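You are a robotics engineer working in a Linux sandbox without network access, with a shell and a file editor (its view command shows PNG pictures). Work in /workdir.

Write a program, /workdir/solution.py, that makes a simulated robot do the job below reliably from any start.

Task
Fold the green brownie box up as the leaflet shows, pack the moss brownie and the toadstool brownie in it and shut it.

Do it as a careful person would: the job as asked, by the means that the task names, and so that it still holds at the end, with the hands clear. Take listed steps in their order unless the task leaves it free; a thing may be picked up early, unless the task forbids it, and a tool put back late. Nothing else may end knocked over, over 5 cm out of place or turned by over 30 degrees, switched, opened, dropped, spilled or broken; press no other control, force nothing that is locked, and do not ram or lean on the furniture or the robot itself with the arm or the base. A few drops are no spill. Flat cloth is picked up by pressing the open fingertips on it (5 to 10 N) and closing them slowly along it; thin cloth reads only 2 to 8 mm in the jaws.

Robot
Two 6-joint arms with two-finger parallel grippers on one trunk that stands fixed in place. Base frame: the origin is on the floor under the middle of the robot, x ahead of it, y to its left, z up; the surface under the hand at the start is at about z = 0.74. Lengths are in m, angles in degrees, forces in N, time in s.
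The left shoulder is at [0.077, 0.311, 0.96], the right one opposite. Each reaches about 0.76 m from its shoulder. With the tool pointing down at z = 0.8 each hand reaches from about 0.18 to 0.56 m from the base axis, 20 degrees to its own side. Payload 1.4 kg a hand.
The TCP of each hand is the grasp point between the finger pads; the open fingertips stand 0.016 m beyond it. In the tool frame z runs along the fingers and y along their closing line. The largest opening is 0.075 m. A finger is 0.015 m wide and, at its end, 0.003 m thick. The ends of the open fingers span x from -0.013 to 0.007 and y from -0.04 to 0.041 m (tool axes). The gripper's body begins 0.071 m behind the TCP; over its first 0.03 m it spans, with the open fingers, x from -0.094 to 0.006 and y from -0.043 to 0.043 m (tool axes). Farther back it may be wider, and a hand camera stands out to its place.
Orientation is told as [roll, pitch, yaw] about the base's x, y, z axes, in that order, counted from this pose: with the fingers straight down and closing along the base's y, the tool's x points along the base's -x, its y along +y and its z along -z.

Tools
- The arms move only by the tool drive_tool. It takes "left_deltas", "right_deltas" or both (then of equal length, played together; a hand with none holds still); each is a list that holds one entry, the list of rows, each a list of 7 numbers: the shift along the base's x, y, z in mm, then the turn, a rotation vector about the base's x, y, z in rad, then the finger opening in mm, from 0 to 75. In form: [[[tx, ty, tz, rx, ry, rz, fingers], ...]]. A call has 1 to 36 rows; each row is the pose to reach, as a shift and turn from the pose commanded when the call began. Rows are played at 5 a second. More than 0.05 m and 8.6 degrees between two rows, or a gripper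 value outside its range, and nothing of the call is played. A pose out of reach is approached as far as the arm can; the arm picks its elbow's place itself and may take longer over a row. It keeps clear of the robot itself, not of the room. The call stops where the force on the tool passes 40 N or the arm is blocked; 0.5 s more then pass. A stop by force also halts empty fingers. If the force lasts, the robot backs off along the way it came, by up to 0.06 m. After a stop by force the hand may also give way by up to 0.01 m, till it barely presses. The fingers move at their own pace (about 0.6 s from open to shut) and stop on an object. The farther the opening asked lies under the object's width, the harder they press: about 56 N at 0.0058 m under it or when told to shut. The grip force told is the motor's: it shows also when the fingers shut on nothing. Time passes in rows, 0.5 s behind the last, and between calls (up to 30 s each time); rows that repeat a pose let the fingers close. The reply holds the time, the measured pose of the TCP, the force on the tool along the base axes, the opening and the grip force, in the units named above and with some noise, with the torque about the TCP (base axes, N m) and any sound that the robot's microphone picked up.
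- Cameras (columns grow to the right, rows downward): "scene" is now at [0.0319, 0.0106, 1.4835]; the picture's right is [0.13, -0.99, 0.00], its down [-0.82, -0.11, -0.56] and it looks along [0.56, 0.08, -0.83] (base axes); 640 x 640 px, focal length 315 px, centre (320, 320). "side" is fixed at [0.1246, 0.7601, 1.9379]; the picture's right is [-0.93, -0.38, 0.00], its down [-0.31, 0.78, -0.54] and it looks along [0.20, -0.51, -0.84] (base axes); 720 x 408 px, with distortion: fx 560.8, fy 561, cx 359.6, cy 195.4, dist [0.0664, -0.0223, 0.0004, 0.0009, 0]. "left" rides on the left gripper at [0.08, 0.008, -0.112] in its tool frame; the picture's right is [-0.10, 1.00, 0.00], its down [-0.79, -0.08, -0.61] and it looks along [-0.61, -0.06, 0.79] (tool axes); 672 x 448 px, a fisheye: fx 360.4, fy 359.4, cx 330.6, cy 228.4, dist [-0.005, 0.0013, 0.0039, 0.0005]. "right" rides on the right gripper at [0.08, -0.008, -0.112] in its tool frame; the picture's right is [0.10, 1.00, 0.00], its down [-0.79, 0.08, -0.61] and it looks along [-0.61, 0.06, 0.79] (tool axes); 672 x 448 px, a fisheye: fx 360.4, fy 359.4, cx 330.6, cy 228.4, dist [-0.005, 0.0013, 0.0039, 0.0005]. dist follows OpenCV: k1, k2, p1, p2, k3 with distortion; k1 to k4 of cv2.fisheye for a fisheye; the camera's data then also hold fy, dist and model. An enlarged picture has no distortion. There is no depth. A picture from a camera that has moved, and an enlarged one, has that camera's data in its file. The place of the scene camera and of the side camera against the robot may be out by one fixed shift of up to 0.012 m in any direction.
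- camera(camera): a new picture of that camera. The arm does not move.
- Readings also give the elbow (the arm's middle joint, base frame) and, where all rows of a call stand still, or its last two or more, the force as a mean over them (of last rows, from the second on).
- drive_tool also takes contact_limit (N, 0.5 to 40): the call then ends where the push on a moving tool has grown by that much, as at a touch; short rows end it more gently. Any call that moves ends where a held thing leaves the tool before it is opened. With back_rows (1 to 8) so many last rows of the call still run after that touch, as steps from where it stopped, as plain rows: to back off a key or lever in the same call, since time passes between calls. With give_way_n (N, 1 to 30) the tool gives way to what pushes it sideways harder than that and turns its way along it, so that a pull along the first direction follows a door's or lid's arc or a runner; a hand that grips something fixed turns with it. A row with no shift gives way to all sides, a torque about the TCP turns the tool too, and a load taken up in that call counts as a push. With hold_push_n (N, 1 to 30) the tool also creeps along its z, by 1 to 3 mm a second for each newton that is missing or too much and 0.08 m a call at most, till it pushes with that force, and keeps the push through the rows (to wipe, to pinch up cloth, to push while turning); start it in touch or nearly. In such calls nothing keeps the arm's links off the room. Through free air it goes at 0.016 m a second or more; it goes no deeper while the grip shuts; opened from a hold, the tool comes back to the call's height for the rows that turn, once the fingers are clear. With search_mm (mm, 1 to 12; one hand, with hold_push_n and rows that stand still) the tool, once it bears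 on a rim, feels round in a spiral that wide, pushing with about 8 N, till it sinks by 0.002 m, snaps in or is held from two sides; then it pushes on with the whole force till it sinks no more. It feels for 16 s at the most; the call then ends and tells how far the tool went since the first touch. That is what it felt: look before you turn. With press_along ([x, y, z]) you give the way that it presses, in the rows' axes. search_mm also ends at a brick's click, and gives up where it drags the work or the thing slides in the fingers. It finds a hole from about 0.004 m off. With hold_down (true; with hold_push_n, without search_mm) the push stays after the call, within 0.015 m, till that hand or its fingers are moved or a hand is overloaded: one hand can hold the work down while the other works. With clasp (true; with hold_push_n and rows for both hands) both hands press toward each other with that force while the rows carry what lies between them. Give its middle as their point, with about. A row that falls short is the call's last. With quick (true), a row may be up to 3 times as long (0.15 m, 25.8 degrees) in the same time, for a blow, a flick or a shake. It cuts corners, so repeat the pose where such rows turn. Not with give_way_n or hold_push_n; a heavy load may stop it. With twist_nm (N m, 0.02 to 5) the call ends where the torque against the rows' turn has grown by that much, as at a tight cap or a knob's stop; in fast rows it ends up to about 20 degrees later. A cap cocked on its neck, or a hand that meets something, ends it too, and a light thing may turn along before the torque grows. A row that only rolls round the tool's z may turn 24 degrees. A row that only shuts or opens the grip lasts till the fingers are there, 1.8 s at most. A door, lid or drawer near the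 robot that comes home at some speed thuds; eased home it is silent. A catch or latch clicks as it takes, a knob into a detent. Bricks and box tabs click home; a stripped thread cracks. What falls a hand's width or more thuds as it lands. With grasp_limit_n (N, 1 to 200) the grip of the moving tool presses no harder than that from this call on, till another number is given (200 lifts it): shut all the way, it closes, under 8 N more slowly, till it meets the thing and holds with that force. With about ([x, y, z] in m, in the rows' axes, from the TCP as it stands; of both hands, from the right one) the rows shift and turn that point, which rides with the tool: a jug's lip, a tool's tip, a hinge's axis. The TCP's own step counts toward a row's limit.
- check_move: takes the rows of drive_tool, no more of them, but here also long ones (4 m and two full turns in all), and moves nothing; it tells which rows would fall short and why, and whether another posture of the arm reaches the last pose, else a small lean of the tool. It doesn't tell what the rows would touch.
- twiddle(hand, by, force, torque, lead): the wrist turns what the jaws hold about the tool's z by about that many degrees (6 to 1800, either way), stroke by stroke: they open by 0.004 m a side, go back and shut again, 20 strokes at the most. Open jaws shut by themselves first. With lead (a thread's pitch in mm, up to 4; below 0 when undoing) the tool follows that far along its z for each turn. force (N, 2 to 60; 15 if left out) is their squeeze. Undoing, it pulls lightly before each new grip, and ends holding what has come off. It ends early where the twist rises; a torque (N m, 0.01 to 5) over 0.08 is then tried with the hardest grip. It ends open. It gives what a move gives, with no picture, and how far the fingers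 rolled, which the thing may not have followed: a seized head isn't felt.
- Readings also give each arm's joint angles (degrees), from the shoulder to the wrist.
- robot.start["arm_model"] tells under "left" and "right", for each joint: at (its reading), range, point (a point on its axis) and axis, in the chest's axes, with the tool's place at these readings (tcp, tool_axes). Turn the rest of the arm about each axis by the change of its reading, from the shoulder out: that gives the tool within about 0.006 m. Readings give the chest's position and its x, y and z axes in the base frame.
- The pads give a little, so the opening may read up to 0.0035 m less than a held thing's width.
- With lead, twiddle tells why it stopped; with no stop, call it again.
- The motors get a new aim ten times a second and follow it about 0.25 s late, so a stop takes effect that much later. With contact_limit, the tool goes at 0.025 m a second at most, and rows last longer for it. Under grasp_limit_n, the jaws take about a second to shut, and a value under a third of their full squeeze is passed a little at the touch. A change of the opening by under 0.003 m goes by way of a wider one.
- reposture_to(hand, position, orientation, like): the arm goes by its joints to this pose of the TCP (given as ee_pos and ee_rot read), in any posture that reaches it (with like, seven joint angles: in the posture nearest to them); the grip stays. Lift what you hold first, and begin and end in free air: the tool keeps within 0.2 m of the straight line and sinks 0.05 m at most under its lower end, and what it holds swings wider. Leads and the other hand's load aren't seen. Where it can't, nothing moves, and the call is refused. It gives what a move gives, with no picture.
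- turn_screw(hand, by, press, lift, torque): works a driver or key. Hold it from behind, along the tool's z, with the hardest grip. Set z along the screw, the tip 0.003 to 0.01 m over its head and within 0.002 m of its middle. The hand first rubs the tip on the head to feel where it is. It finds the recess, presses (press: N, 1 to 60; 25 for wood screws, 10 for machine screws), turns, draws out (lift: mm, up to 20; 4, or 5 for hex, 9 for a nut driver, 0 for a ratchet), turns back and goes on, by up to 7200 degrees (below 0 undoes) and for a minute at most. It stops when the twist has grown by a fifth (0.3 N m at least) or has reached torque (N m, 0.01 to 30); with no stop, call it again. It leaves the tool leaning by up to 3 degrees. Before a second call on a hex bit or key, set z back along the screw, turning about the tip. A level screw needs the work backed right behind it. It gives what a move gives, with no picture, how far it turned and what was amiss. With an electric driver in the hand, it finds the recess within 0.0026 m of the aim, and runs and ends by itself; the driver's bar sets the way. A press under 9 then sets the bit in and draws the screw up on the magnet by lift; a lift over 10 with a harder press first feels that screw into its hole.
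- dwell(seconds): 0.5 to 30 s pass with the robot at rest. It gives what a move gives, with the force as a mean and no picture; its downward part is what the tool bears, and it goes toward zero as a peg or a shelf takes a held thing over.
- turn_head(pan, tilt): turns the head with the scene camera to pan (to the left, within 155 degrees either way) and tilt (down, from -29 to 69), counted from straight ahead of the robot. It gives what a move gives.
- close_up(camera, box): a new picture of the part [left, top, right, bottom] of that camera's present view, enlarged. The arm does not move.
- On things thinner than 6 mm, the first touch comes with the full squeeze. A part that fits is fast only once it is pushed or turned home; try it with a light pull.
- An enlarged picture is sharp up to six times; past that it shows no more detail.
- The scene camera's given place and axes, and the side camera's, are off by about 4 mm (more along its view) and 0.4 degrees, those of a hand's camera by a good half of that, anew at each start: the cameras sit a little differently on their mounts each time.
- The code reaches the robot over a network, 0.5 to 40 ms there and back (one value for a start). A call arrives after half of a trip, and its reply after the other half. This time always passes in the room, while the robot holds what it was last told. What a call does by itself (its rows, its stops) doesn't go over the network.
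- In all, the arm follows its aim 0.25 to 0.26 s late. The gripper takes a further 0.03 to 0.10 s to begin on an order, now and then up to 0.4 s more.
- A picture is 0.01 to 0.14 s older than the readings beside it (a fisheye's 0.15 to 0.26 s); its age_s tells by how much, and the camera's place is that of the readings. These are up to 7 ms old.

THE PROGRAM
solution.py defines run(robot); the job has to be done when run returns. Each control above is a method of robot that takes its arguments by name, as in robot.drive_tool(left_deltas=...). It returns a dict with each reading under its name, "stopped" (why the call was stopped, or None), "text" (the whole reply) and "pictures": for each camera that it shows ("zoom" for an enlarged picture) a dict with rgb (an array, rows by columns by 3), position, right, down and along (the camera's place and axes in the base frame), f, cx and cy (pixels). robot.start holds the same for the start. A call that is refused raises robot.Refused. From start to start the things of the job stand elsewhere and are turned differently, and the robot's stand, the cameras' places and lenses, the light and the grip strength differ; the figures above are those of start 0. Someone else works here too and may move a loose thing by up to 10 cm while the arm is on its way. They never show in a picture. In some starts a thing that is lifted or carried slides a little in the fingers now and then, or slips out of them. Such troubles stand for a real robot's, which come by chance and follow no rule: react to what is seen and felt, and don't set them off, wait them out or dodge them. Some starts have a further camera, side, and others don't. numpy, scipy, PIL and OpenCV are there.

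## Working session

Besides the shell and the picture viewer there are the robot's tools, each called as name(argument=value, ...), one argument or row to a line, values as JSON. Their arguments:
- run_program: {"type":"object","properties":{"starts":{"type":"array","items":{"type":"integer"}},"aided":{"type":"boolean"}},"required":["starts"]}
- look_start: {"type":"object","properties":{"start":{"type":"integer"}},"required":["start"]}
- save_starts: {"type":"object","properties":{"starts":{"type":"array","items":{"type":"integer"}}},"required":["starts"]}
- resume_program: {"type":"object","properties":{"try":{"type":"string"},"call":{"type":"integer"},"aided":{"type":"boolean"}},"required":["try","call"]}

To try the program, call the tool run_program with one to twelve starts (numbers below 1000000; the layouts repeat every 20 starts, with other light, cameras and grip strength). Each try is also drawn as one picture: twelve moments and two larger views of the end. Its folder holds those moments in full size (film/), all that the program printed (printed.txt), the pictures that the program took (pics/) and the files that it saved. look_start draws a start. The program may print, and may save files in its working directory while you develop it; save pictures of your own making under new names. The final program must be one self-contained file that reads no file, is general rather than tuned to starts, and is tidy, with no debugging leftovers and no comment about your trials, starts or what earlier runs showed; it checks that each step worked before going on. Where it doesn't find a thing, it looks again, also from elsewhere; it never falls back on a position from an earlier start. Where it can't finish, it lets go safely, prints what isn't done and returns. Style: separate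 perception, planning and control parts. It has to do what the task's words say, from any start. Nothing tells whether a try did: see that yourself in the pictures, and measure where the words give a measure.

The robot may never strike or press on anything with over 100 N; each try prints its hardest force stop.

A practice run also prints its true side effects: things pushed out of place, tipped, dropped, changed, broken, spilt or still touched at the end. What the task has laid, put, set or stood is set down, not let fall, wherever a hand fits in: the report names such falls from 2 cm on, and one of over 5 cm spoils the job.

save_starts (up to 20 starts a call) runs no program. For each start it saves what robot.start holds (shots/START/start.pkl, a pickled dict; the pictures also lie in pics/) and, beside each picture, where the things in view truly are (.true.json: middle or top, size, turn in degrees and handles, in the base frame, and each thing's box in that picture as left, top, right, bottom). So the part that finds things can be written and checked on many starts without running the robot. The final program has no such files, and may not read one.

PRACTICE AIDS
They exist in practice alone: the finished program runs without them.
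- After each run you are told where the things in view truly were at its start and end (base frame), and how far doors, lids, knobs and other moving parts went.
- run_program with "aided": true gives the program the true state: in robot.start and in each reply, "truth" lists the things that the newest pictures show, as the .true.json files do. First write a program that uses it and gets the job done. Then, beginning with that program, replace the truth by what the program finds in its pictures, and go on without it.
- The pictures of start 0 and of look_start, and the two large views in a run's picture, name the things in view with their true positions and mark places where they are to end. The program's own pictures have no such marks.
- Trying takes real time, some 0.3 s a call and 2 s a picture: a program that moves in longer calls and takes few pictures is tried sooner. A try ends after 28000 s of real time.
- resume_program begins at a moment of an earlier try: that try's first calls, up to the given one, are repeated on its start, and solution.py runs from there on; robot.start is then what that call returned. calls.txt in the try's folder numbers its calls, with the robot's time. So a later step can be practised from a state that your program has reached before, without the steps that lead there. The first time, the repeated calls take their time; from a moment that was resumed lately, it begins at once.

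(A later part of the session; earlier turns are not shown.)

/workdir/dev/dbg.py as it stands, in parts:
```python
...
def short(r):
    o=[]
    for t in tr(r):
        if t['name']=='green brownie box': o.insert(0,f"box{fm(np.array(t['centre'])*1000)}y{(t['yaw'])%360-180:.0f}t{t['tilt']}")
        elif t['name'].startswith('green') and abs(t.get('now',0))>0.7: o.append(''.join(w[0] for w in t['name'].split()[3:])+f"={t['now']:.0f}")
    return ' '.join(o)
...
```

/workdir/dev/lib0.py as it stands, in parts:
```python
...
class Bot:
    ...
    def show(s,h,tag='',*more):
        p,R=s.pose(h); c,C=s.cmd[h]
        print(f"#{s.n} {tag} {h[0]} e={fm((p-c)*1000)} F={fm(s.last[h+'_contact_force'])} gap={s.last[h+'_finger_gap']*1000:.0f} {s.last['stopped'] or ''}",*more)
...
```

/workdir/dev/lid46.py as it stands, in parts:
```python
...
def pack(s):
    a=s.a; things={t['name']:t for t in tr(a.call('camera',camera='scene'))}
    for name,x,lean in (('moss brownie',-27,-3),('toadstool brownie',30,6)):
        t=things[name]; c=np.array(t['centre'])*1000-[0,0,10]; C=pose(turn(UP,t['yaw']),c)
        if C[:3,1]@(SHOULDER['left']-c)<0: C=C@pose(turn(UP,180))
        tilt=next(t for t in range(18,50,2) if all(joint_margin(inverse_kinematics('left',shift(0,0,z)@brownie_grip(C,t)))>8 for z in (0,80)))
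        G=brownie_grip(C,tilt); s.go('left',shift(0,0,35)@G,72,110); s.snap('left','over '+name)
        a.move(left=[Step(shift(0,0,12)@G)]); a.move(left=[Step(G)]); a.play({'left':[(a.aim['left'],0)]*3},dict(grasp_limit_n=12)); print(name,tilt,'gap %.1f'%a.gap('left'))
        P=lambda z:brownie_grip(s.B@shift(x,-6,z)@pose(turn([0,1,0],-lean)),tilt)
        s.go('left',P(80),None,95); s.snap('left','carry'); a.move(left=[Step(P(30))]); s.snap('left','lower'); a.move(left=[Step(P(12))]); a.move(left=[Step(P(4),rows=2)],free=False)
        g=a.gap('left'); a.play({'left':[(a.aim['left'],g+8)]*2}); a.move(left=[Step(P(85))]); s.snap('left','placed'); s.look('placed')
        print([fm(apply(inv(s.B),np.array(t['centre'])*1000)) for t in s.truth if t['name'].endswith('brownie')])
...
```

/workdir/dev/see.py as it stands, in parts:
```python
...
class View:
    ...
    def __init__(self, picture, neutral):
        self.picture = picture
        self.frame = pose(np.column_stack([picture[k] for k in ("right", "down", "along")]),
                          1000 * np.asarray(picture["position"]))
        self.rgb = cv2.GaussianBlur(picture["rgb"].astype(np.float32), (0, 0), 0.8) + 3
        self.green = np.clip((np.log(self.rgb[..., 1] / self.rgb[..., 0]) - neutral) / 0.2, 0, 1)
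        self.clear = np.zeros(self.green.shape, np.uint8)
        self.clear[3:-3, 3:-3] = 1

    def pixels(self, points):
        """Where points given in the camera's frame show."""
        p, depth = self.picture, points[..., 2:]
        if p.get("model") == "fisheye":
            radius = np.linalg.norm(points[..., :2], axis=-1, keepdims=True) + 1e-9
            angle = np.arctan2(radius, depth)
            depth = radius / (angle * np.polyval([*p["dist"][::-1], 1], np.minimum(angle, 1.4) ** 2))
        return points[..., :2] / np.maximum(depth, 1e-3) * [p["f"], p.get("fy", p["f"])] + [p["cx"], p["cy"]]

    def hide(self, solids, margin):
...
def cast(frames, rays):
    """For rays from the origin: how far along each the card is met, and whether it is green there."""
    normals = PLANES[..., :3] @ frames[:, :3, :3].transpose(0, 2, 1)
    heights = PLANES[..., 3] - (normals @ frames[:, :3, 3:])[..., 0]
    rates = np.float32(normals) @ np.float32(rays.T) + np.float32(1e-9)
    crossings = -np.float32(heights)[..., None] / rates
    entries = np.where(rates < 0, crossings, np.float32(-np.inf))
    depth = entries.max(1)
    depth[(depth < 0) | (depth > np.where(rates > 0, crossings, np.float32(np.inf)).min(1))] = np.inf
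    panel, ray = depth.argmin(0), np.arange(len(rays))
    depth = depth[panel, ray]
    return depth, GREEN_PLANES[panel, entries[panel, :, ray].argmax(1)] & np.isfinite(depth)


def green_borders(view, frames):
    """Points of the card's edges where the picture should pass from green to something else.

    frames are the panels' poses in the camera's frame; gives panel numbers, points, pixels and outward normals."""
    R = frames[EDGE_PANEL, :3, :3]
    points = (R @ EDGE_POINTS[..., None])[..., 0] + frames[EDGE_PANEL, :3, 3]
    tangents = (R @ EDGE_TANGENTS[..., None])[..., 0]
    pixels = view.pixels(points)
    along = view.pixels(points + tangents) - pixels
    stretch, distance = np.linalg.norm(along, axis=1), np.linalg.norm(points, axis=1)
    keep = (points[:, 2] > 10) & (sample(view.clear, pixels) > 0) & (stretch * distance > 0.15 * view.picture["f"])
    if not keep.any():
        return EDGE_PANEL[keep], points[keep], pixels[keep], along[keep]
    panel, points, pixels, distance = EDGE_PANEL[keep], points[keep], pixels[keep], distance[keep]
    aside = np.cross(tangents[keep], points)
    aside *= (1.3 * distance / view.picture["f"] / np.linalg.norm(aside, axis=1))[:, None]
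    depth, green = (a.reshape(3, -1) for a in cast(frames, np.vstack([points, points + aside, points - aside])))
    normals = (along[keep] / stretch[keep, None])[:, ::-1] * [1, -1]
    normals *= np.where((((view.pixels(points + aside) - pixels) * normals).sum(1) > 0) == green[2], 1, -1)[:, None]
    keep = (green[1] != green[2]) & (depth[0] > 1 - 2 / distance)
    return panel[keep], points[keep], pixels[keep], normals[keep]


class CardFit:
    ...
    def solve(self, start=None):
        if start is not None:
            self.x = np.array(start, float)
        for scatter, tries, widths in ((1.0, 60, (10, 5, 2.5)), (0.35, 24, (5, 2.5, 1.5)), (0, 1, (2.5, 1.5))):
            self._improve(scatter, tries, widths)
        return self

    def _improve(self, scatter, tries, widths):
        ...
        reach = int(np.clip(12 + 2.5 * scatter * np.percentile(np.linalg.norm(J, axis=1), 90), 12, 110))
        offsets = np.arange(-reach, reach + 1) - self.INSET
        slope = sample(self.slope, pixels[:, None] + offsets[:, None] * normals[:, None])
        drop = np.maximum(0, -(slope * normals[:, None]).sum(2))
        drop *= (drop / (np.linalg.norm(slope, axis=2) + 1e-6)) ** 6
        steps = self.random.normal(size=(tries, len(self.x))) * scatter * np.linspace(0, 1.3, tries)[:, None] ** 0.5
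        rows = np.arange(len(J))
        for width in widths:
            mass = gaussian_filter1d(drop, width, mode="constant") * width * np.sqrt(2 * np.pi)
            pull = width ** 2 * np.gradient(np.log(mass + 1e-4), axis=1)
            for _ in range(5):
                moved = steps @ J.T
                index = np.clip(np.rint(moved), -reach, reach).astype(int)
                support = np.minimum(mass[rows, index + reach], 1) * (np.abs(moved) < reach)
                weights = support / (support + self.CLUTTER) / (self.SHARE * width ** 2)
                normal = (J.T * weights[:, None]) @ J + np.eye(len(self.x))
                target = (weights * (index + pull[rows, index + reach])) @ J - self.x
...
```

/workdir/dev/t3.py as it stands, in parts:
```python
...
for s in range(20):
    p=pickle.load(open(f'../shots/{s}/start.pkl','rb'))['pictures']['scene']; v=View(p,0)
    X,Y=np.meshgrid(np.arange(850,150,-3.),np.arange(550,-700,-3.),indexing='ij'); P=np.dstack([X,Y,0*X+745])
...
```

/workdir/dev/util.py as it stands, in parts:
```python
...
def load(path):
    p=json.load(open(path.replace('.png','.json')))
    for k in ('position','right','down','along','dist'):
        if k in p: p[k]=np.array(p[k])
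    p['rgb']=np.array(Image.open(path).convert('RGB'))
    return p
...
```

View /workdir/tmp/m.png

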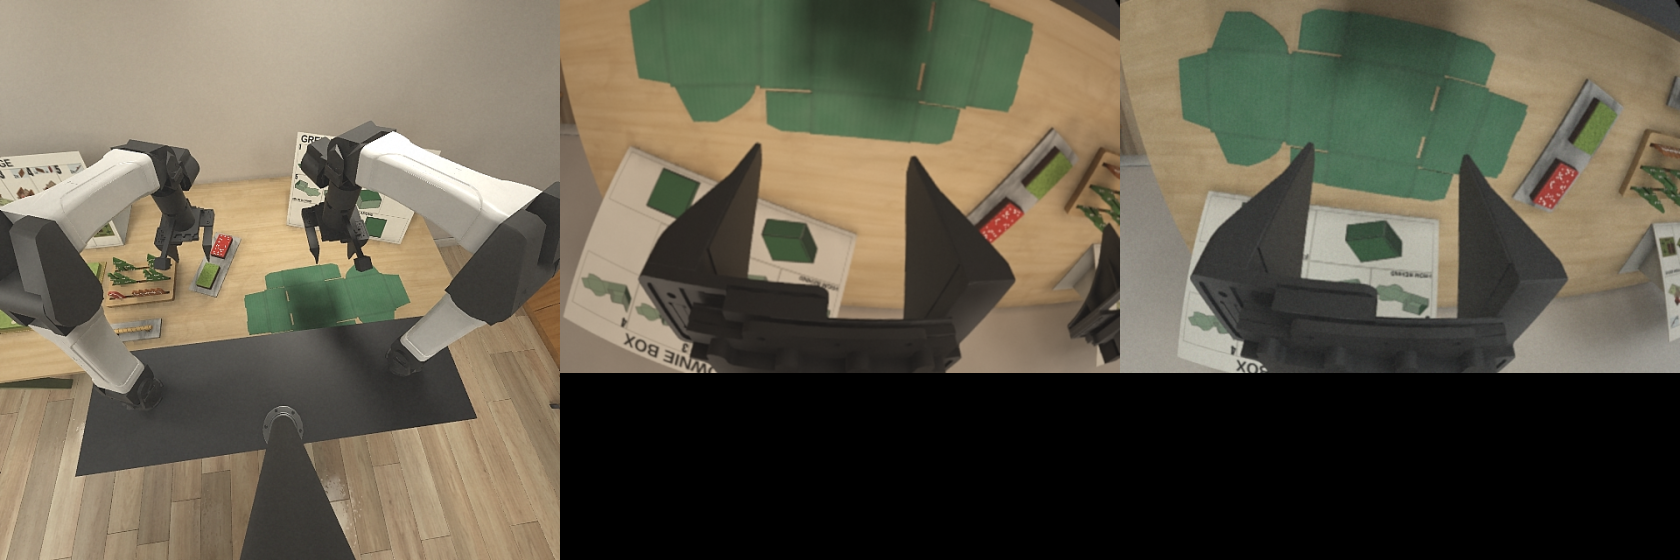

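```bash
cd /workdir/dev; mkdir -p old; cp see.py old/see0.py; cp core.py old/core0.py; cp ctl.py old/ctl0.py; mkdir -p src
cat > src/a_geometry.py <<'EOF'
"""Folds the green brownie box, packs the two brownies in it and shuts it.

Lengths are in millimetres and angles in degrees; a pose is a 4 x 4 matrix in the robot's base frame. The card's own
frame lies under the middle of its base, with y toward the front wall and x toward the side that is far from the robot.
The parts: geometry, the models of arm and card, perception, planning, control, and the job itself.
"""
import re

import cv2
import numpy as np
from scipy.ndimage import gaussian_filter1d
from scipy.spatial import ConvexHull
from scipy.spatial.transform import Rotation

# ====================================================== geometry ======================================================

X, Y, Z = np.eye(3)


def turn(axis, degrees):
    x, y, z = np.asarray(axis, float) / np.linalg.norm(axis)
    K = np.array([[0, -z, y], [z, 0, -x], [-y, x, 0]])
    return np.eye(3) + np.sin(np.radians(degrees)) * K + (1 - np.cos(np.radians(degrees))) * K @ K


def rotvec(R):
    return Rotation.from_matrix(R).as_rotvec()


def unit(degrees):
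    return np.array([np.cos(np.radians(degrees)), np.sin(np.radians(degrees))])


def pose(R=np.eye(3), p=(0, 0, 0)):
    T = np.eye(4)
    T[:3, :3], T[:3, 3] = R, p
    return T


def shift(x, y, z):
    return pose(p=(x, y, z))


def twist(change, point=np.zeros(3)):
    """A shift (the first three numbers) and a turn about the point (the last three)."""
    R = Rotation.from_rotvec(change[3:], degrees=True).as_matrix()
    return pose(R, change[:3] + point - R @ point)


def about(point, axis, degrees):
    R = turn(axis, degrees)
    return pose(R, np.asarray(point, float) - R @ np.asarray(point, float))


def inv(T):
    return pose(T[:3, :3].T, -T[:3, :3].T @ T[:3, 3])


def apply(T, points):
    return np.asarray(points, float) @ T[:3, :3].T + T[:3, 3]


def blend(A, B, s):
    w = rotvec(B[:3, :3] @ A[:3, :3].T)
    return pose(Rotation.from_rotvec(w * s).as_matrix() @ A[:3, :3], A[:3, 3] + (B[:3, 3] - A[:3, 3]) * s)


def apart(A, B):
    return np.linalg.norm(A[:3, 3] - B[:3, 3]), np.degrees(np.linalg.norm(rotvec(B[:3, :3] @ A[:3, :3].T)))


def bearing(vector):
    return np.degrees(np.arctan2(vector[1], vector[0]))


def block(xs, ys, zs):
    return np.array([(x, y, z) for x in xs for y in ys for z in zs], float)


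def rod(a, b, radius):
    a, b = np.asarray(a, float), np.asarray(b, float)
    ring = radius * unit(np.arange(0, 360, 45)).T @ np.linalg.svd((b - a)[None])[2][1:]
    return np.vstack([a + (b - a) * s + ring for s in np.linspace(0, 1, 4)])


# ================================================== model of the arms =================================================

HANDS = ("left", "right")
OTHER = {"left": "right", "right": "left"}
TOOL_DOWN = np.diag([-1.0, 1.0, -1.0])
TIP = np.array([0.0, 0.0, 16.0])
SHOULDER = {"left": np.array([60.0, 300.0, 960.0]), "right": np.array([60.0, -300.0, 960.0])}
UPPER_ARM, FOREARM, FOREARM_BEND, WRIST_LINK = 264.0, 252.2, np.arctan2(60, 245), 74.0
WRIST_IN_TOOL = np.array([-44.0, 0.0, -166.3])
FINGER = [(16, -6, 3), (-6, -24, 8), (-28, -50, 14), (-55, -94, 20), (-71, -94, 20)]  # z, back edge's x, thickness
PLATFORM = block((20, 90, 168), (-380, 0, 380), (800, 893))


def inverse_kinematics(hand, T):
    across, along = T[:3, 0], T[:3, 2]
    wrist = apply(T, WRIST_IN_TOOL) - SHOULDER[hand]
    yaw = np.arctan2(wrist[1], wrist[0])
    out, side = np.array([np.cos(yaw), np.sin(yaw), 0]), np.array([-np.sin(yaw), np.cos(yaw), 0])
    pitch = np.arctan2(-along @ out, -along[2])
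    r, z = wrist @ out - 20 + WRIST_LINK * np.sin(pitch), wrist[2] + WRIST_LINK * np.cos(pitch)
    span = np.hypot(r, z)
    cosine = (UPPER_ARM ** 2 + span ** 2 - FOREARM ** 2) / (2 * UPPER_ARM * span)
    lift = np.arctan2(r, z) - np.arccos(np.clip(cosine, -1, 1))
    fore = np.arctan2(UPPER_ARM * np.cos(lift) - z, r - UPPER_ARM * np.sin(lift)) + FOREARM_BEND
    rest = np.sin(pitch) * Z - np.cos(pitch) * out
    roll = np.arctan2(np.cross(rest, across) @ -along, rest @ across)
    return np.degrees([yaw, lift, fore - lift + np.pi / 2, pitch - fore + np.pi / 2,
                       np.arcsin(np.clip(along @ side, -1, 1)), roll])


def arm_chain(hand, q):
    """The TCP's pose, a point on each joint's axis, and these axes."""
    yaw, lift, elbow, bend = np.radians(q[:4])
    out, side = np.array([np.cos(yaw), np.sin(yaw), 0]), np.array([-np.sin(yaw), np.cos(yaw), 0])
    fore = lift + elbow - np.pi / 2
    pitch = fore + bend - np.pi / 2
    S = SHOULDER[hand] + 20 * out
    E = S + UPPER_ARM * (np.sin(lift) * out + np.cos(lift) * Z)
    J = E + FOREARM * (np.cos(fore - FOREARM_BEND) * out - np.sin(fore - FOREARM_BEND) * Z)
    link, normal = -np.sin(pitch) * out - np.cos(pitch) * Z, np.cos(pitch) * out - np.sin(pitch) * Z
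    W = J + WRIST_LINK * link
    along = turn(normal, q[4]) @ link
    across = turn(-along, q[5]) @ -normal
    R = np.column_stack([across, np.cross(along, across), along])
    return (pose(R, W - R @ WRIST_IN_TOOL), np.array([SHOULDER[hand], S, E, J, W, W]),
            np.array([Z, side, side, side, normal, -along]))


def tool_pose(hand, q):
    return arm_chain(hand, q)[0]


def joint_margin(hand, T):
    """Degrees that the joints have to spare at this pose; below zero where it is out of reach."""
    q = inverse_kinematics(hand, T)
    return min(q[1] + 88, 118 - q[1], q[2] - 20, 175 - q[2], 88 - abs(q[3]), 88 - abs(q[4]), 118 - abs(q[5]))


def joint_torques(hand, q, force, point):
    _, pivots, axes = arm_chain(hand, q)
    return np.cross(axes, point - pivots) @ force / 1000


def leaned_within_reach(hand, T):
    """T, leaned about the fingertips as far as the wrist and the elbow need."""
    for _ in range(30):
        q = inverse_kinematics(hand, T)
        if q[3] < 83 and q[2] > 26:
            break
        T = about(apply(T, TIP), [*unit(q[0] - 90), 0], 2) @ T
    return T


def arm_solids(hand, T, gap):
    """Convex pieces of an arm whose TCP is at T; the nine of the fingers and the gripper's body come first."""
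    pieces = [np.vstack([block((6, back), (s * gap / 2, s * (gap / 2 + thick)), (z,))
                         for z, back, thick in FINGER[k:k + 2]]) for k in range(4) for s in (1, -1)]
    pieces += [block((-94, -44, 6), (-48, 0, 48), (-101, -71)), rod((-44, 0, -101), (-44, 0, -200), 38),
               block((-14, 112), (-22, 22), (-140, -105))]
    joints = arm_chain(hand, inverse_kinematics(hand, T))[1]
    return [apply(T, piece) for piece in pieces] + [rod(joints[k], joints[k + 1], 45) for k in (1, 2, 3)]


# ============================================ model of the card and brownies ==========================================

TABLE, CARD, BOARD = 740.0, 3.0, 8.0
BROWNIE = np.array([50.0, 85.0, 20.0])
HALF, WALL = 71.5, 63.2


def mirrored(half):
    return half + [(-x, y) for x, y in reversed(half)]


def cut_pattern():
    """Panel name -> (parent, direction from its crease outward, the crease's offset, outline), lying flat."""
    front, back = (0, 1), (0, -1)
    panels = {"base": (None, None, None, mirrored([(HALF, -HALF), (HALF, HALF)])),
              "front wall": ("base", front, HALF, mirrored([(73, HALF), (73, 134.7)])),
              "wall top": ("front wall", front, 134.7, mirrored([(69, 134.7), (69, 141.3)])),
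              "inner wall": ("wall top", front, 141.3,
                             mirrored([(69, 141.3), (66, 202), (56, 202), (54, 205), (24, 205), (22, 202)])),
              "back wall": ("base", back, HALF, mirrored([(HALF, -134.7), (HALF, -HALF)])),
              "lid": ("back wall", back, 134.7, mirrored([(67.5, -266.5), (67.5, -134.7)])),
              "flap": ("lid", back, 266.5, mirrored([(50, -320), (62, -266.5)]))}
    side = [(HALF, -68.3), (134.6, -68.3), (134.6, 68.3), (HALF, 68.3)]
    ear = [(74.5, 68.3), (132.5, 68.3), (132.5, 108), (122.5, 128), (74.5, 128)]
    wing = [(67, -259), (121.5, -237.5), (121.5, -200.5), (110, -178), (100, -162), (88.5, -150), (77.5, -142.5),
            (67, -140)]
    for name, s in (("near", -1), ("far", 1)):
        panels[name + " side"] = ("base", (s, 0), HALF, [(s * x, y) for x, y in side][::s])
        panels[name + " wing"] = ("lid", (s, 0), 67.0, [(s * x, y) for x, y in wing][::s])
        for end, t in (("front", 1), ("back", -1)):
            panels[f"{name} {end} ear"] = (name + " side", (0, t), 68.3, [(s * x, t * y) for x, y in ear][::s * t])
    return panels


PANELS = cut_pattern()
CREASES = list(PANELS)[1:]


def panel_poses(base, angles):
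    """Where each panel's flat pattern has got to; a crease's angle is 0 when flat and 90 when folded up."""
    poses = {"base": base}
    for name in CREASES:
        parent, (x, y), offset, _ = PANELS[name]
        poses[name] = poses[parent] @ about((x * offset, y * offset, CARD / 2), (y, -x, 0), angles.get(name, 0.0))
    return poses


def panel_outlines(base, angles):
    return [apply(T, np.insert(PANELS[name][3], 2, CARD, axis=1)) for name, T in panel_poses(base, angles).items()]


def on_table(x, y, yaw):
    return pose(turn(Z, yaw), (x, y, TABLE))


def flattened(T):
    return on_table(T[0, 3], T[1, 3], bearing(T[:3, 0]))


def lasting_fold(bend):
    """The angle that a crease springs back to after it was held for a while at this bend."""
    return 0.65 * max(0.0, bend - 12.3)
EOF
cat > src/b_perception.py <<'EOF'


# ===================================================== perception =====================================================

def sample(image, pixels):
    grid = np.float32(np.clip(pixels, -9, 9999)).reshape(len(pixels), -1, 2)
    return cv2.remap(image, grid, None, cv2.INTER_LINEAR).reshape(pixels.shape[:-1] + image.shape[2:])


class View:
    """A picture with its camera's model, its hues, and the part of it that the robot doesn't hide."""

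    def __init__(self, camera, picture, tools, gaps, tint=None):
        self.camera, self.picture, self.tool = camera, picture, tools.get(camera)
        self.frame = pose(np.column_stack([picture[k] for k in ("right", "down", "along")]),
                          1000 * np.asarray(picture["position"]))
        rgb = cv2.GaussianBlur(picture["rgb"].astype(np.float32), (0, 0), 0.8) + 3
        hues = np.log(rgb[..., 1:2] / rgb[..., ::2])  # green over red, green over blue
        self.tint = self._tint(hues) if tint is None else tint
        self.hues = hues - self.tint
        self.green = np.clip(self.hues[..., 0] / 0.2, 0, 1)
        self.clear = np.zeros(self.green.shape, np.uint8)
        self.clear[3:-3, 3:-3] = 1
        for hand in HANDS:
            solids = arm_solids(hand, tools[hand], gaps[hand])
            self._hide(*((solids[:9], 3) if hand == camera else (solids, 12)))
        if camera == "scene":
            self._hide([PLATFORM], 10)

    def pixels(self, points):
        """Where points given in the camera's frame show."""
        p, depth = self.picture, points[..., 2:]
        if p.get("model") == "fisheye":
            radius = np.linalg.norm(points[..., :2], axis=-1, keepdims=True) + 1e-9
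            angle = np.arctan2(radius, depth)
            depth = radius / (angle * np.polyval([*p["dist"][::-1], 1], np.minimum(angle, 1.4) ** 2))
        return points[..., :2] / np.maximum(depth, 1e-3) * [p["f"], p.get("fy", p["f"])] + [p["cx"], p["cy"]]

    def _tint(self, hues):
        """The colour cast, read off the robot's own grey parts."""
        across = np.linspace(-1, 1, 25)
        if self.tool is None:
            points = block(100 + 35 * across, 150 * across, (893,))
        else:
            points = apply(self.tool, block(-15 + 15 * across, 35 * across, (-71,)))
        return np.median(sample(hues, self.pixels(apply(inv(self.frame), points))), axis=0)

    def _hide(self, solids, margin):
        for solid in solids:
            points = apply(inv(self.frame), solid)
            points = points[points[:, 2] > 15]
            if len(points) > 2:
                grown = self.pixels(points[:, None] + margin * block((-1, 1), (-1, 1), (0,))).reshape(-1, 2)
                cv2.fillConvexPoly(self.clear, cv2.convexHull(np.int32(np.clip(grown, -5000, 5000))), 0)


def best_match(view, frame, likeness, centre, reach, step, shapes):
    """Slides shapes over a level plane, by up to `reach` from the centre, to where the picture is most like them.

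    frame is the camera's pose, likeness runs from 0 to 1 over the picture, and shapes maps a yaw to polygons round
    the origin. Gives the share of the best shape that is borne out, and its pose."""
    size = int(max(np.abs(p).max() for polygons in shapes.values() for p in polygons) / step) + 6
    offsets = step * np.arange(-int(reach / step) - size, int(reach / step) + size + 1)
    grid = centre + np.dstack([*np.meshgrid(offsets, offsets), np.zeros((len(offsets),) * 2)])
    evidence = sample(np.float32((2 * likeness - 1) * view.clear), view.pixels(apply(inv(frame), grid)))
    best = (-np.inf, None)
    for yaw, polygons in shapes.items():
        inside = np.zeros((2 * size + 1,) * 2, np.uint8)
        for polygon in polygons:
            cv2.fillPoly(inside, [np.int32(16 * (polygon / step + size))], 1, shift=4)
        ring = cv2.dilate(inside, np.ones((9, 9), np.uint8)) - inside
        scores = cv2.matchTemplate(evidence, np.float32(inside) - ring, cv2.TM_CCORR) / (inside.sum() + ring.sum())
        _, score, _, (column, row) = cv2.minMaxLoc(scores)
        if score > best[0]:
            best = (score, pose(turn(Z, yaw), grid[row + size, column + size]))
    return best


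def match_card(view, frame, base, angles, reach, yaws):
    """Searches the table round the base's pose for the card's silhouette."""
    eye, shapes = frame[:3, 3], {}
    for yaw in bearing(base[:3, 0]) + np.asarray(yaws):
        outlines = panel_outlines(on_table(*base[:2, 3], yaw), angles)
        shapes[yaw] = [(eye + (p - eye) * (eye[2] - TABLE) / (eye[2] - p[:, 2:]))[:, :2] - base[:2, 3] for p in outlines]
    likeness = view.green * (view.hues[..., 1] < 0.55)
    return best_match(view, frame, likeness, flattened(base)[:3, 3], reach, 5, shapes)


def match_brownie(view, frame, name, top, reach, step, yaws):
    """Searches round the point `top` for a brownie's icing; the pose's x runs along its short side."""
    over_red, over_blue = np.moveaxis(view.hues, 2, 0)
    if name == "moss brownie":
        likeness = np.uint8((over_blue > 0.5) & (over_red > -0.03))
    else:
        dots = int(view.picture["f"] * 9 / np.linalg.norm(frame[:3, 3] - top)) | 1
        likeness = cv2.morphologyEx(np.uint8((over_red < -0.55) & (over_blue < 0.2)), cv2.MORPH_CLOSE,
                                    np.ones((dots, dots), np.uint8))
    corners = np.array([(-1, -1), (1, -1), (1, 1), (-1, 1)]) * BROWNIE[:2] / 2
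    shapes = {yaw: [corners @ turn(Z, yaw)[:2, :2].T] for yaw in yaws}
    return best_match(view, frame, np.float32(likeness), np.asarray(top, float), reach, step, shapes)


def card_solids():
    """Per panel its bounding planes and which of them are green rather than a cut rim; points along all edges."""
    planes, green = np.zeros((len(PANELS), 10, 4)), np.ones((len(PANELS), 10), bool)
    planes[..., 3], edges = -1, []
    for k, (name, (_, _, _, outline)) in enumerate(PANELS.items()):
        sides = ConvexHull(outline).equations
        creases = [(*way, offset) for n, (parent, way, offset, _) in PANELS.items() if parent and name in (n, parent)]
        planes[k, :2 + len(sides)] = [(0, 0, 1, -CARD), (0, 0, -1, 0), *np.insert(sides, 2, 0, axis=1)]
        green[k, 2:2 + len(sides)] = [any(np.allclose(side * [s, s, -s], c) for c in creases for s in (1, -1))
                                      for side in sides]
        for a, b in zip(np.array(outline), np.roll(outline, -1, 0)):
            length = np.linalg.norm(b - a)
            count = int(length / 4.5)
            edges += [(k, *(a + (b - a) * (i + 0.5) / count), z, *(b - a) / length, 0)
                      for i in range(count) for z in (0, CARD)]
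    edges = np.array(edges)
    return planes, green, edges[:, 0].astype(int), edges[:, 1:4], edges[:, 4:]


PLANES, GREEN_PLANES, EDGE_PANEL, EDGE_POINTS, EDGE_TANGENTS = card_solids()


def cast(frames, rays):
    """For rays from the origin: how far along each the card is met, and whether it is green there."""
    normals = PLANES[..., :3] @ frames[:, :3, :3].transpose(0, 2, 1)
    heights = PLANES[..., 3] - (normals @ frames[:, :3, 3:])[..., 0]
    rates = np.float32(normals) @ np.float32(rays.T)
    rates[rates == 0] = 1e-9
    crossings = -np.float32(heights)[..., None] / rates
    entries = np.where(rates < 0, crossings, np.float32(-np.inf))
    depth = entries.max(1)
    depth[(depth < 0) | (depth > np.where(rates > 0, crossings, np.float32(np.inf)).min(1))] = np.inf
    panel, ray = depth.argmin(0), np.arange(len(rays))
    depth = depth[panel, ray]
    return depth, GREEN_PLANES[panel, entries[panel, :, ray].argmax(1)] & np.isfinite(depth)


def green_borders(view, frames):
    """Points of the card's edges where the picture should pass from green to something else.

    frames are the panels' poses in the camera's frame. Gives panel numbers, points, pixels and outward normals."""
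    R = frames[EDGE_PANEL, :3, :3]
    points = (R @ EDGE_POINTS[..., None])[..., 0] + frames[EDGE_PANEL, :3, 3]
    tangents = (R @ EDGE_TANGENTS[..., None])[..., 0]
    pixels = view.pixels(points)
    along = view.pixels(points + tangents) - pixels
    stretch, distance = np.linalg.norm(along, axis=1), np.linalg.norm(points, axis=1)
    keep = (points[:, 2] > 10) & (sample(view.clear, pixels) > 0) & (stretch * distance > 0.15 * view.picture["f"])
    panel, points, pixels, distance = EDGE_PANEL[keep], points[keep], pixels[keep], distance[keep]
    aside = np.cross(tangents[keep], points)
    aside *= (1.3 * distance / view.picture["f"] / np.linalg.norm(aside, axis=1))[:, None]
    depth, green = (np.split(a, 3) for a in cast(frames, np.vstack([points, points + aside, points - aside])))
    normals = (along[keep] / stretch[keep, None])[:, ::-1] * [1, -1]
    normals *= np.where((((view.pixels(points + aside) - pixels) * normals).sum(1) > 0) == green[2], 1, -1)[:, None]
    keep = (green[1] != green[2]) & (depth[0] > 1 - 2 / distance)
    return panel[keep], points[keep], pixels[keep], normals[keep]


class CardFit:
    """Fits the card to the green borders of one picture, from a first guess of the unknowns x.

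    place(x) gives the panels' poses in the camera's frame; the unknowns are scaled to be standard normal."""
    SHARE = 6.0     # so many neighbouring edge points count as one measurement
    CLUTTER = 0.15  # strength of a border that is as likely chance as not
    INSET = 0.7     # pixels by which the border shows inside the card

    def __init__(self, view, place, guess):
        self.view, self.place, self.x = view, place, np.array(guess, float)
        self.slope = np.float32(np.dstack(np.gradient(view.green)[::-1]) * view.clear[..., None])
        self.covariance, self.found, self.score = np.eye(len(guess)), np.zeros(0, bool), -np.inf
        for scatter, tries, widths in ((1.0, 50, (10, 5, 2.5)), (0.35, 20, (5, 2.5, 1.5)), (0, 1, (2.5, 1.5))):
            self._improve(scatter, tries, widths)

    def _improve(self, scatter, tries, widths):
        frames = self.place(self.x)
        panel, points, pixels, normals = green_borders(self.view, frames)
        if len(panel) < 10:
            self.found, self.score = np.zeros(0, bool), -np.inf
            return
        J = np.zeros((len(panel), len(self.x)))
        for k, nudge in enumerate(0.01 * np.eye(len(self.x))):
            change = (self.place(self.x + nudge) @ np.linalg.inv(frames))[panel]
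            moved = (change[:, :3, :3] @ points[..., None])[..., 0] + change[:, :3, 3]
            J[:, k] = ((self.view.pixels(moved) - pixels) * normals).sum(1) / 0.01
        reach = int(min(110, 12 + 2.5 * scatter * np.percentile(np.linalg.norm(J, axis=1), 90)))
        offsets = np.arange(-reach, reach + 1) - self.INSET
        slope = sample(self.slope, pixels[:, None] + offsets[:, None] * normals[:, None])
        drop = np.maximum(0, -(slope * normals[:, None]).sum(2))
        drop *= (drop / (np.linalg.norm(slope, axis=2) + 1e-6)) ** 6
        steps = np.random.default_rng(0).normal(size=(tries, len(self.x)))
        steps *= scatter * np.sqrt(np.linspace(0, 1.5, tries))[:, None]
        rows = np.arange(len(J))
        for width in widths:
            mass = gaussian_filter1d(drop, width, mode="constant") * width * np.sqrt(2 * np.pi)
            pull = width ** 2 * np.gradient(np.log(mass + 1e-4), axis=1)
            for _ in range(5):
                moved = steps @ J.T
                index = np.clip(np.rint(moved), -reach, reach).astype(int)
                support = np.minimum(mass[rows, index + reach], 1) * (np.abs(moved) < reach)
                weights = support / (support + self.CLUTTER) / (self.SHARE * width ** 2)
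                normal = (J.T * weights[:, None]) @ J + np.eye(len(self.x))
                target = (weights * (index + pull[rows, index + reach])) @ J - self.x
                steps = np.linalg.solve(normal, target[..., None])[..., 0]
        scores = np.log((support + self.CLUTTER) / (3 * self.CLUTTER)).sum(1) / self.SHARE
        scores -= ((self.x + steps) ** 2).sum(1) / 2
        best = scores.argmax()
        self.x, self.covariance = self.x + steps[best], np.linalg.inv(normal[best])
        self.found, self.score = support[best] > 0.3, scores[best]

    def convincing(self):
        return self.found.sum() >= 25 and self.found.mean() > 0.55 and self.score > 0


class Belief:
    """The card's place and crease angles and the errors of the arms and cameras, in one Kalman filter."""
    PARTS = {"left": np.arange(12), "right": np.arange(12, 24), "scene": np.arange(24, 30), "slack": np.arange(30, 36),
             "card": np.arange(36, 42), "creases": np.arange(42, 42 + len(CREASES))}
    ARM = [0.8, 1.2, 1.5, 2.2, 1.5, 2.2, 2, 2, 2.5, 0.3, 0.3, 0.3]  # six joints, then the camera's mount
    DRIFT = np.array([0.05, 0.07, 0.12, 0.12, 0.06, 0.06])          # of the joints' errors, from picture to picture
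    SLACK = np.array([0.6, 0.6, 0.6, 0.15, 0.15, 0.15])             # what else moves a camera in a single picture

    def __init__(self):
        spreads = [*self.ARM, *self.ARM, 7, 7, 8, 0.4, 0.4, 0.4, *np.zeros(12), *np.full(len(CREASES), 0.3)]
        self.x, self.P, self.base = np.zeros(len(spreads)), np.diag(np.square(spreads)), None

    @property
    def angles(self):
        return dict(zip(CREASES, self.x[self.PARTS["creases"]]))

    def joint_errors(self, hand):
        return self.x[self.PARTS[hand][:6]]

    def put(self, base, slide, swing, lean=0.3):
        """The card is now at this pose, give or take so many millimetres, degrees of yaw and degrees of tilt."""
        self.base = base
        self._reset(self.PARTS["card"], 0, [slide, slide, 1.3 * lean, lean, lean, swing])

    def stir(self, slide, swing, lean=0.3):
        """The card lies on the table and may have slid."""
        self.base, card = flattened(self.base), self.PARTS["card"]
        self._reset(card[2:5], 0, [1.3 * lean, lean, lean])
        self.P[card, card] += np.square([slide, slide, 0, 0, 0, swing])

    def expect(self, angles, spread):
        self._reset(self.PARTS["creases"][[CREASES.index(name) for name in angles]], list(angles.values()), spread)

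    def loosen(self, names, spread):
        index = self.PARTS["creases"][[CREASES.index(name) for name in names]]
        self.P[index, index] += spread ** 2

    def _reset(self, index, mean, spread):
        self.P[index, :] = self.P[:, index] = 0
        self.P[index, index], self.x[index] = np.square(spread), mean

    def camera(self, view, x=None):
        """Where the view's camera truly is."""
        x = self.x if x is None else x
        errors, slack = x[self.PARTS[view.camera]], x[self.PARTS["slack"]]
        if view.tool is None:
            return twist(errors + slack * [1, 1, 1, 0, 0, 0], view.frame[:3, 3]) @ view.frame
        tool = tool_pose(view.camera, inverse_kinematics(view.camera, view.tool) + errors[:6])
        return twist(slack, tool[:3, 3]) @ tool @ inv(view.tool) @ view.frame @ twist(errors[6:])

    def absorb(self, view, loaded=False):
        """Learns from a picture if the card can be fitted to it; gives the fit."""
        card, creases = self.PARTS["card"], self.PARTS["creases"]
        self._reset(self.PARTS["slack"], 0, self.SLACK * (4 if loaded else 1))
        if view.tool is not None:
            joints = self.PARTS[view.camera][:6]
            self.P[joints, joints] += self.DRIFT ** 2

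        def seen(x):
            return inv(self.camera(view, x)) @ self.base @ twist(x[card])

        def place(u):
            change = L @ u
            angles = dict(zip(CREASES, self.x[creases] + change[6:]))
            return np.array(list(panel_poses(expected @ twist(change[:6]), angles).values()))

        expected, A = seen(self.x), np.zeros((6 + len(creases), len(self.x)))
        A[6:, creases] = np.eye(len(creases))
        for k in (*self.PARTS[view.camera], *self.PARTS["slack"], *card):
            D = inv(expected) @ seen(self.x + 0.01 * np.eye(len(self.x))[k])
            A[:6, k] = np.r_[D[:3, 3], np.degrees(rotvec(D[:3, :3]))] / 0.01
        L = np.linalg.cholesky(A @ self.P @ A.T + 1e-4 * np.eye(len(A)))
        guesses = np.random.default_rng(1).normal(size=(2, len(A)))
        fit = max((CardFit(view, place, guess) for guess in (0 * guesses[0], *guesses, *-guesses)),
                  key=lambda candidate: candidate.score)
        if fit.convincing():
            gain = np.linalg.solve(L, A @ self.P).T
            self.x += gain @ fit.x
            self.P -= gain @ (np.eye(len(A)) - fit.covariance) @ gain.T
            self.base = self.base @ twist(self.x[card])
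            self.x[card] = self.x[self.PARTS["slack"]] = 0
        return fit
EOF
cat > v2.py <<'EOF'
import os, pickle, glob, time, json, sys
from PIL import Image
D=os.path.dirname(os.path.abspath(__file__))
for f in sorted(glob.glob(D+'/src/*.py')): exec(compile(open(f).read(),f,'exec'))
def fm(v,n=0): return '('+' '.join(f'%.{n}f'%x for x in v)+')'
def sheet(ims,cols,w):
    ims=[cv2.resize(I,(w,w*I.shape[0]//I.shape[1]),interpolation=cv2.INTER_AREA) for I in ims]; h=max(I.shape[0] for I in ims)
    M=np.zeros((h*((len(ims)+cols-1)//cols),w*cols,3),np.uint8)
    for k,I in enumerate(ims): M[k//cols*h:k//cols*h+I.shape[0],k%cols*w:k%cols*w+w]=I
    cv2.imwrite('/workdir/tmp/m.png',M[...,::-1])
def rpose(r,h): return pose(Rotation.from_euler("xyz",r[h+"_ee_rot"],degrees=True).as_matrix()@TOOL_DOWN,1000*np.array(r[h+"_ee_pos"]))
def truth(s):
    T={}
    for f in glob.glob(f'{D}/../shots/{s}/pics/*.true.json'):
        j=json.load(open(f)); j=j['things'] if isinstance(j,dict) else j
        for t in j: T[t['name']]=t
    return T
EOF
cat > t4.py <<'EOF'
from v2 import *
for s in range(20):
    r=pickle.load(open(f'../shots/{s}/start.pkl','rb')); T=truth(s); tools={h:rpose(r,h) for h in HANDS}; gaps={h:75 for h in HANDS}
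    V={c:View(c,r['pictures'][c],tools,gaps) for c in ('scene','left','right')}; v=V['scene']; t0=time.time()
    sc,B=match_card(v,v.frame,on_table(400,-100,0),{},300,np.arange(-180,180,4)); t=T['green brownie box']; G=on_table(*np.array(t['centre'][:2])*1000,t['yaw']-180)
    b=Belief(); b.put(B,8,3); o=f"{s} {sc:.2f} {fm(apart(B,G))}"
    for c in ('scene','right','left'):
        f=b.absorb(V[c]); o+=f" {c[0]}:{f.found.sum()}/{len(f.found)} {f.score:.0f} {fm(apart(b.base,G))}"
    for n in ('moss brownie','toadstool brownie'):
        sc,P=match_brownie(v,b.camera(v),n,(450,100,768),330,3,range(0,180,5))
        if n in T:
            c=np.array(T[n]['centre'])*1000; h=np.median(sample(v.hues,v.pixels(apply(inv(v.frame),c+block(range(-12,13,3),range(-12,13,3),(10,))))),axis=0)
            o+=f" |{sc:.2f} {fm(P[:2,3]-c[:2])} {(bearing(P[:3,0])-T[n]['yaw']+90)%180-90:.0f} hue{fm(h,2)}"
    print(o,fm(v.tint,2),'%.1fs'%(time.time()-t0))
EOF
python3 t4.py
```

```text
0 0.76 (8 2) s:368/392 44 (9 1) r:328/343 35 (6 1) l:172/191 17 (7 1) |0.69 (7 -3) -7 hue(0.14 0.58) |0.71 (2 -4) -7 hue(-0.71 0.09) (0.06 -0.05) 1.2s
1 0.49 (9 1) s:119/126 14 (8 0) r:243/256 28 (7 0) l:166/175 18 (6 0) |0.64 (-6 -5) -7 hue(0.15 0.57) |0.69 (-12 -4) 3 hue(-0.81 0.10) (-0.02 0.05) 1.0s
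2 0.58 (7 1) s:305/324 34 (4 0) r:367/409 38 (8 0) l:323/340 37 (6 0) |0.64 (8 0) 3 hue(0.15 0.59) |0.52 (2 0) 3 hue(-0.70 0.07) (-0.06 0.07) 1.2s
3 0.54 (11 1) s:339/372 40 (9 0) r:389/409 46 (5 0) l:203/224 21 (3 0) |0.61 (2 0) -11 hue(0.15 0.59) |0.28 (-64 -357) -41 hue(-0.58 0.08) (-0.07 0.08) 1.1s
4 0.53 (11 1) s:293/322 34 (11 1) r:436/455 50 (5 1) l:18/22 -2 (5 1) |0.69 (3 -4) -11 hue(0.15 0.58) |0.77 (3 -8) -1 hue(-0.67 0.08) (-0.02 0.03) 1.0s
5 0.80 (13 1) s:313/343 37 (13 0) r:319/338 35 (7 0) l:204/220 21 (5 0) |0.71 (1 3) 17 hue(0.15 0.60) |0.57 (1 0) 17 hue(-0.58 0.06) (0.06 -0.05) 1.1s
6 0.65 (9 0) s:340/366 39 (7 0) r:413/440 45 (7 0) l:172/191 18 (6 0) |0.68 (-11 0) -10 hue(0.15 0.59) |0.80 (-13 -4) 0 hue(-0.78 0.10) (-0.04 -0.01) 1.1s
7 0.34 (7 1) s:110/124 12 (7 1) r:245/298 23 (2 0) l:169/179 19 (0 1) |0.49 (0 3) 12 hue(0.15 0.59) |0.34 (0 -19) 22 hue(-0.50 0.04) (-0.03 0.01) 1.0s
8 0.46 (12 2) s:257/277 30 (11 0) r:439/468 47 (8 0) l:152/168 17 (8 0) |0.68 (-5 3) -15 hue(0.15 0.58) |0.71 (-7 0) -5 hue(-0.73 0.09) (-0.01 0.01) 1.0s
9 0.71 (15 2) s:272/292 32 (14 1) r:309/329 28 (7 1) l:0/12 -2 (7 1) |0.71 (-3 4) -9 hue(0.15 0.60) |0.75 (-7 6) -4 hue(-0.74 0.10) (-0.02 -0.04) 0.9s
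10 0.40 (14 1) s:148/169 15 (13 0) r:316/358 26 (3 0) l:54/61 5 (3 0) |0.68 (-10 0) -1 hue(0.15 0.60) |0.64 (-4 0) -1 hue(-0.65 0.08) (-0.04 0.03) 0.9s
11 0.59 (16 1) s:334/360 37 (12 1) r:434/453 48 (4 1) l:146/160 15 (4 1) |0.67 (-1 0) 1 hue(0.15 0.58) |0.73 (-1 0) 1 hue(-0.72 0.08) (-0.03 -0.00) 1.1s
12 0.50 (9 1) s:210/224 25 (9 0) r:394/411 45 (4 0) l:286/317 29 (4 0) |0.69 (-3 -1) -13 hue(0.14 0.60) |0.42 (-5 3) -13 hue(-0.61 0.07) (-0.02 0.02) 1.1s
13 0.53 (10 3) s:305/328 36 (8 1) r:431/466 45 (7 1) l:92/104 9 (7 1) |0.61 (4 -6) -2 hue(0.14 0.57) |0.72 (4 -6) -2 hue(-0.62 0.08) (-0.04 0.02) 1.0s
14 0.51 (3 2) s:143/162 15 (3 0) r:234/267 24 (4 0) l:224/237 26 (3 1) |0.28 (46 -67) 10 hue(0.15 0.59) |0.30 (8 -14) 30 hue(-0.53 0.05) (-0.03 0.03) 1.0s
15 0.67 (1 0) s:181/203 19 (2 0) r:245/267 22 (3 0) l:99/115 10 (0 0) |0.63 (0 -2) -21 hue(0.15 0.60) |0.74 (-5 -2) -1 hue(-0.83 0.10) (-0.06 0.06) 1.0s
16 0.63 (12 1) s:280/306 32 (13 0) r:378/395 42 (10 0) l:234/284 21 (8 0) |0.56 (-12 -5) -5 hue(0.15 0.59) |0.85 (-13 -1) -5 hue(-0.80 0.09) (-0.00 -0.00) 1.1s
17 0.70 (15 1) s:313/333 37 (13 0) r:358/391 32 (3 0) l:119/135 13 (2 0) |0.66 (-1 -5) 7 hue(0.14 0.56) |0.76 (-1 -4) 2 hue(-0.64 0.10) (-0.01 0.02) 1.0s
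18 0.51 (8 1) s:214/235 23 (6 0) r:319/363 29 (5 0) l:124/140 13 (5 0) |0.68 (3 -7) 6 hue(0.15 0.60) |0.78 (2 -6) 6 hue(-0.74 0.09) (-0.05 0.01) 1.1s
19 0.63 (5 2) s:276/308 31 (6 1) r:319/363 30 (2 1) l:0/0 -inf (2 1) |0.67 (-2 4) 13 hue(0.15 0.59) |0.60 (-5 0) 13 hue(-0.68 0.08) (0.02 -0.00) 0.9s
```

```bash
cd /workdir/dev; cat > t5.py <<'EOF'
from v2 import *
ims=[]
def show(v,c,yaw,half=130):
    o=np.arange(-half,half,1.); g=c+np.dstack([*np.meshgrid(o,o),np.zeros((len(o),)*2)]); px=v.pixels(apply(inv(v.frame),g))
    I=sample(v.picture['rgb'],px).astype(float); I=np.uint8(255*np.clip(I/np.percentile(I,99),0,1)**.8).copy(); H=sample(v.hues,px)
    J=np.uint8(np.clip(np.dstack([-H[...,0]*255,H[...,1]*400,H[...,0]*600]),0,255)).copy()
    q=np.array([(-1,-1),(1,-1),(1,1),(-1,1)])*BROWNIE[:2]/2@turn(Z,yaw)[:2,:2].T+half
    for K in (I,J): cv2.polylines(K,[np.int32(q)],True,(255,255,255)); ims.append(K)
for s in (5,15,8):
    r=pickle.load(open(f'../shots/{s}/start.pkl','rb')); T=truth(s); tools={h:rpose(r,h) for h in HANDS}; gaps={h:75 for h in HANDS}
    for c,n in (('scene','moss brownie'),('left','toadstool brownie')):
        t=T[n]; show(View(c,r['pictures'][c],tools,gaps),np.array(t['centre'])*1000+[0,0,10],t['yaw'],150)
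    print(t)
sheet(ims,4,380)
EOF
python3 t5.py
```

```text
{'name': 'toadstool brownie', 'centre': [0.35, 0.298, 0.758], 'size': [0.05, 0.085, 0.02], 'yaw': 103.0, 'tilt': 0, 'foot_top_z': [0.748, 0.768], 'box': [150, 155, 217, 227]}
{'name': 'toadstool brownie', 'centre': [0.401, 0.156, 0.758], 'size': [0.05, 0.085, 0.02], 'yaw': 81.0, 'tilt': 0, 'foot_top_z': [0.748, 0.768], 'box': [84, 187, 136, 247]}
{'name': 'toadstool brownie', 'centre': [0.46, 0.142, 0.758], 'size': [0.05, 0.085, 0.02], 'yaw': -105.0, 'tilt': 0, 'foot_top_z': [0.748, 0.768], 'box': [99, 211, 143, 270]}
```

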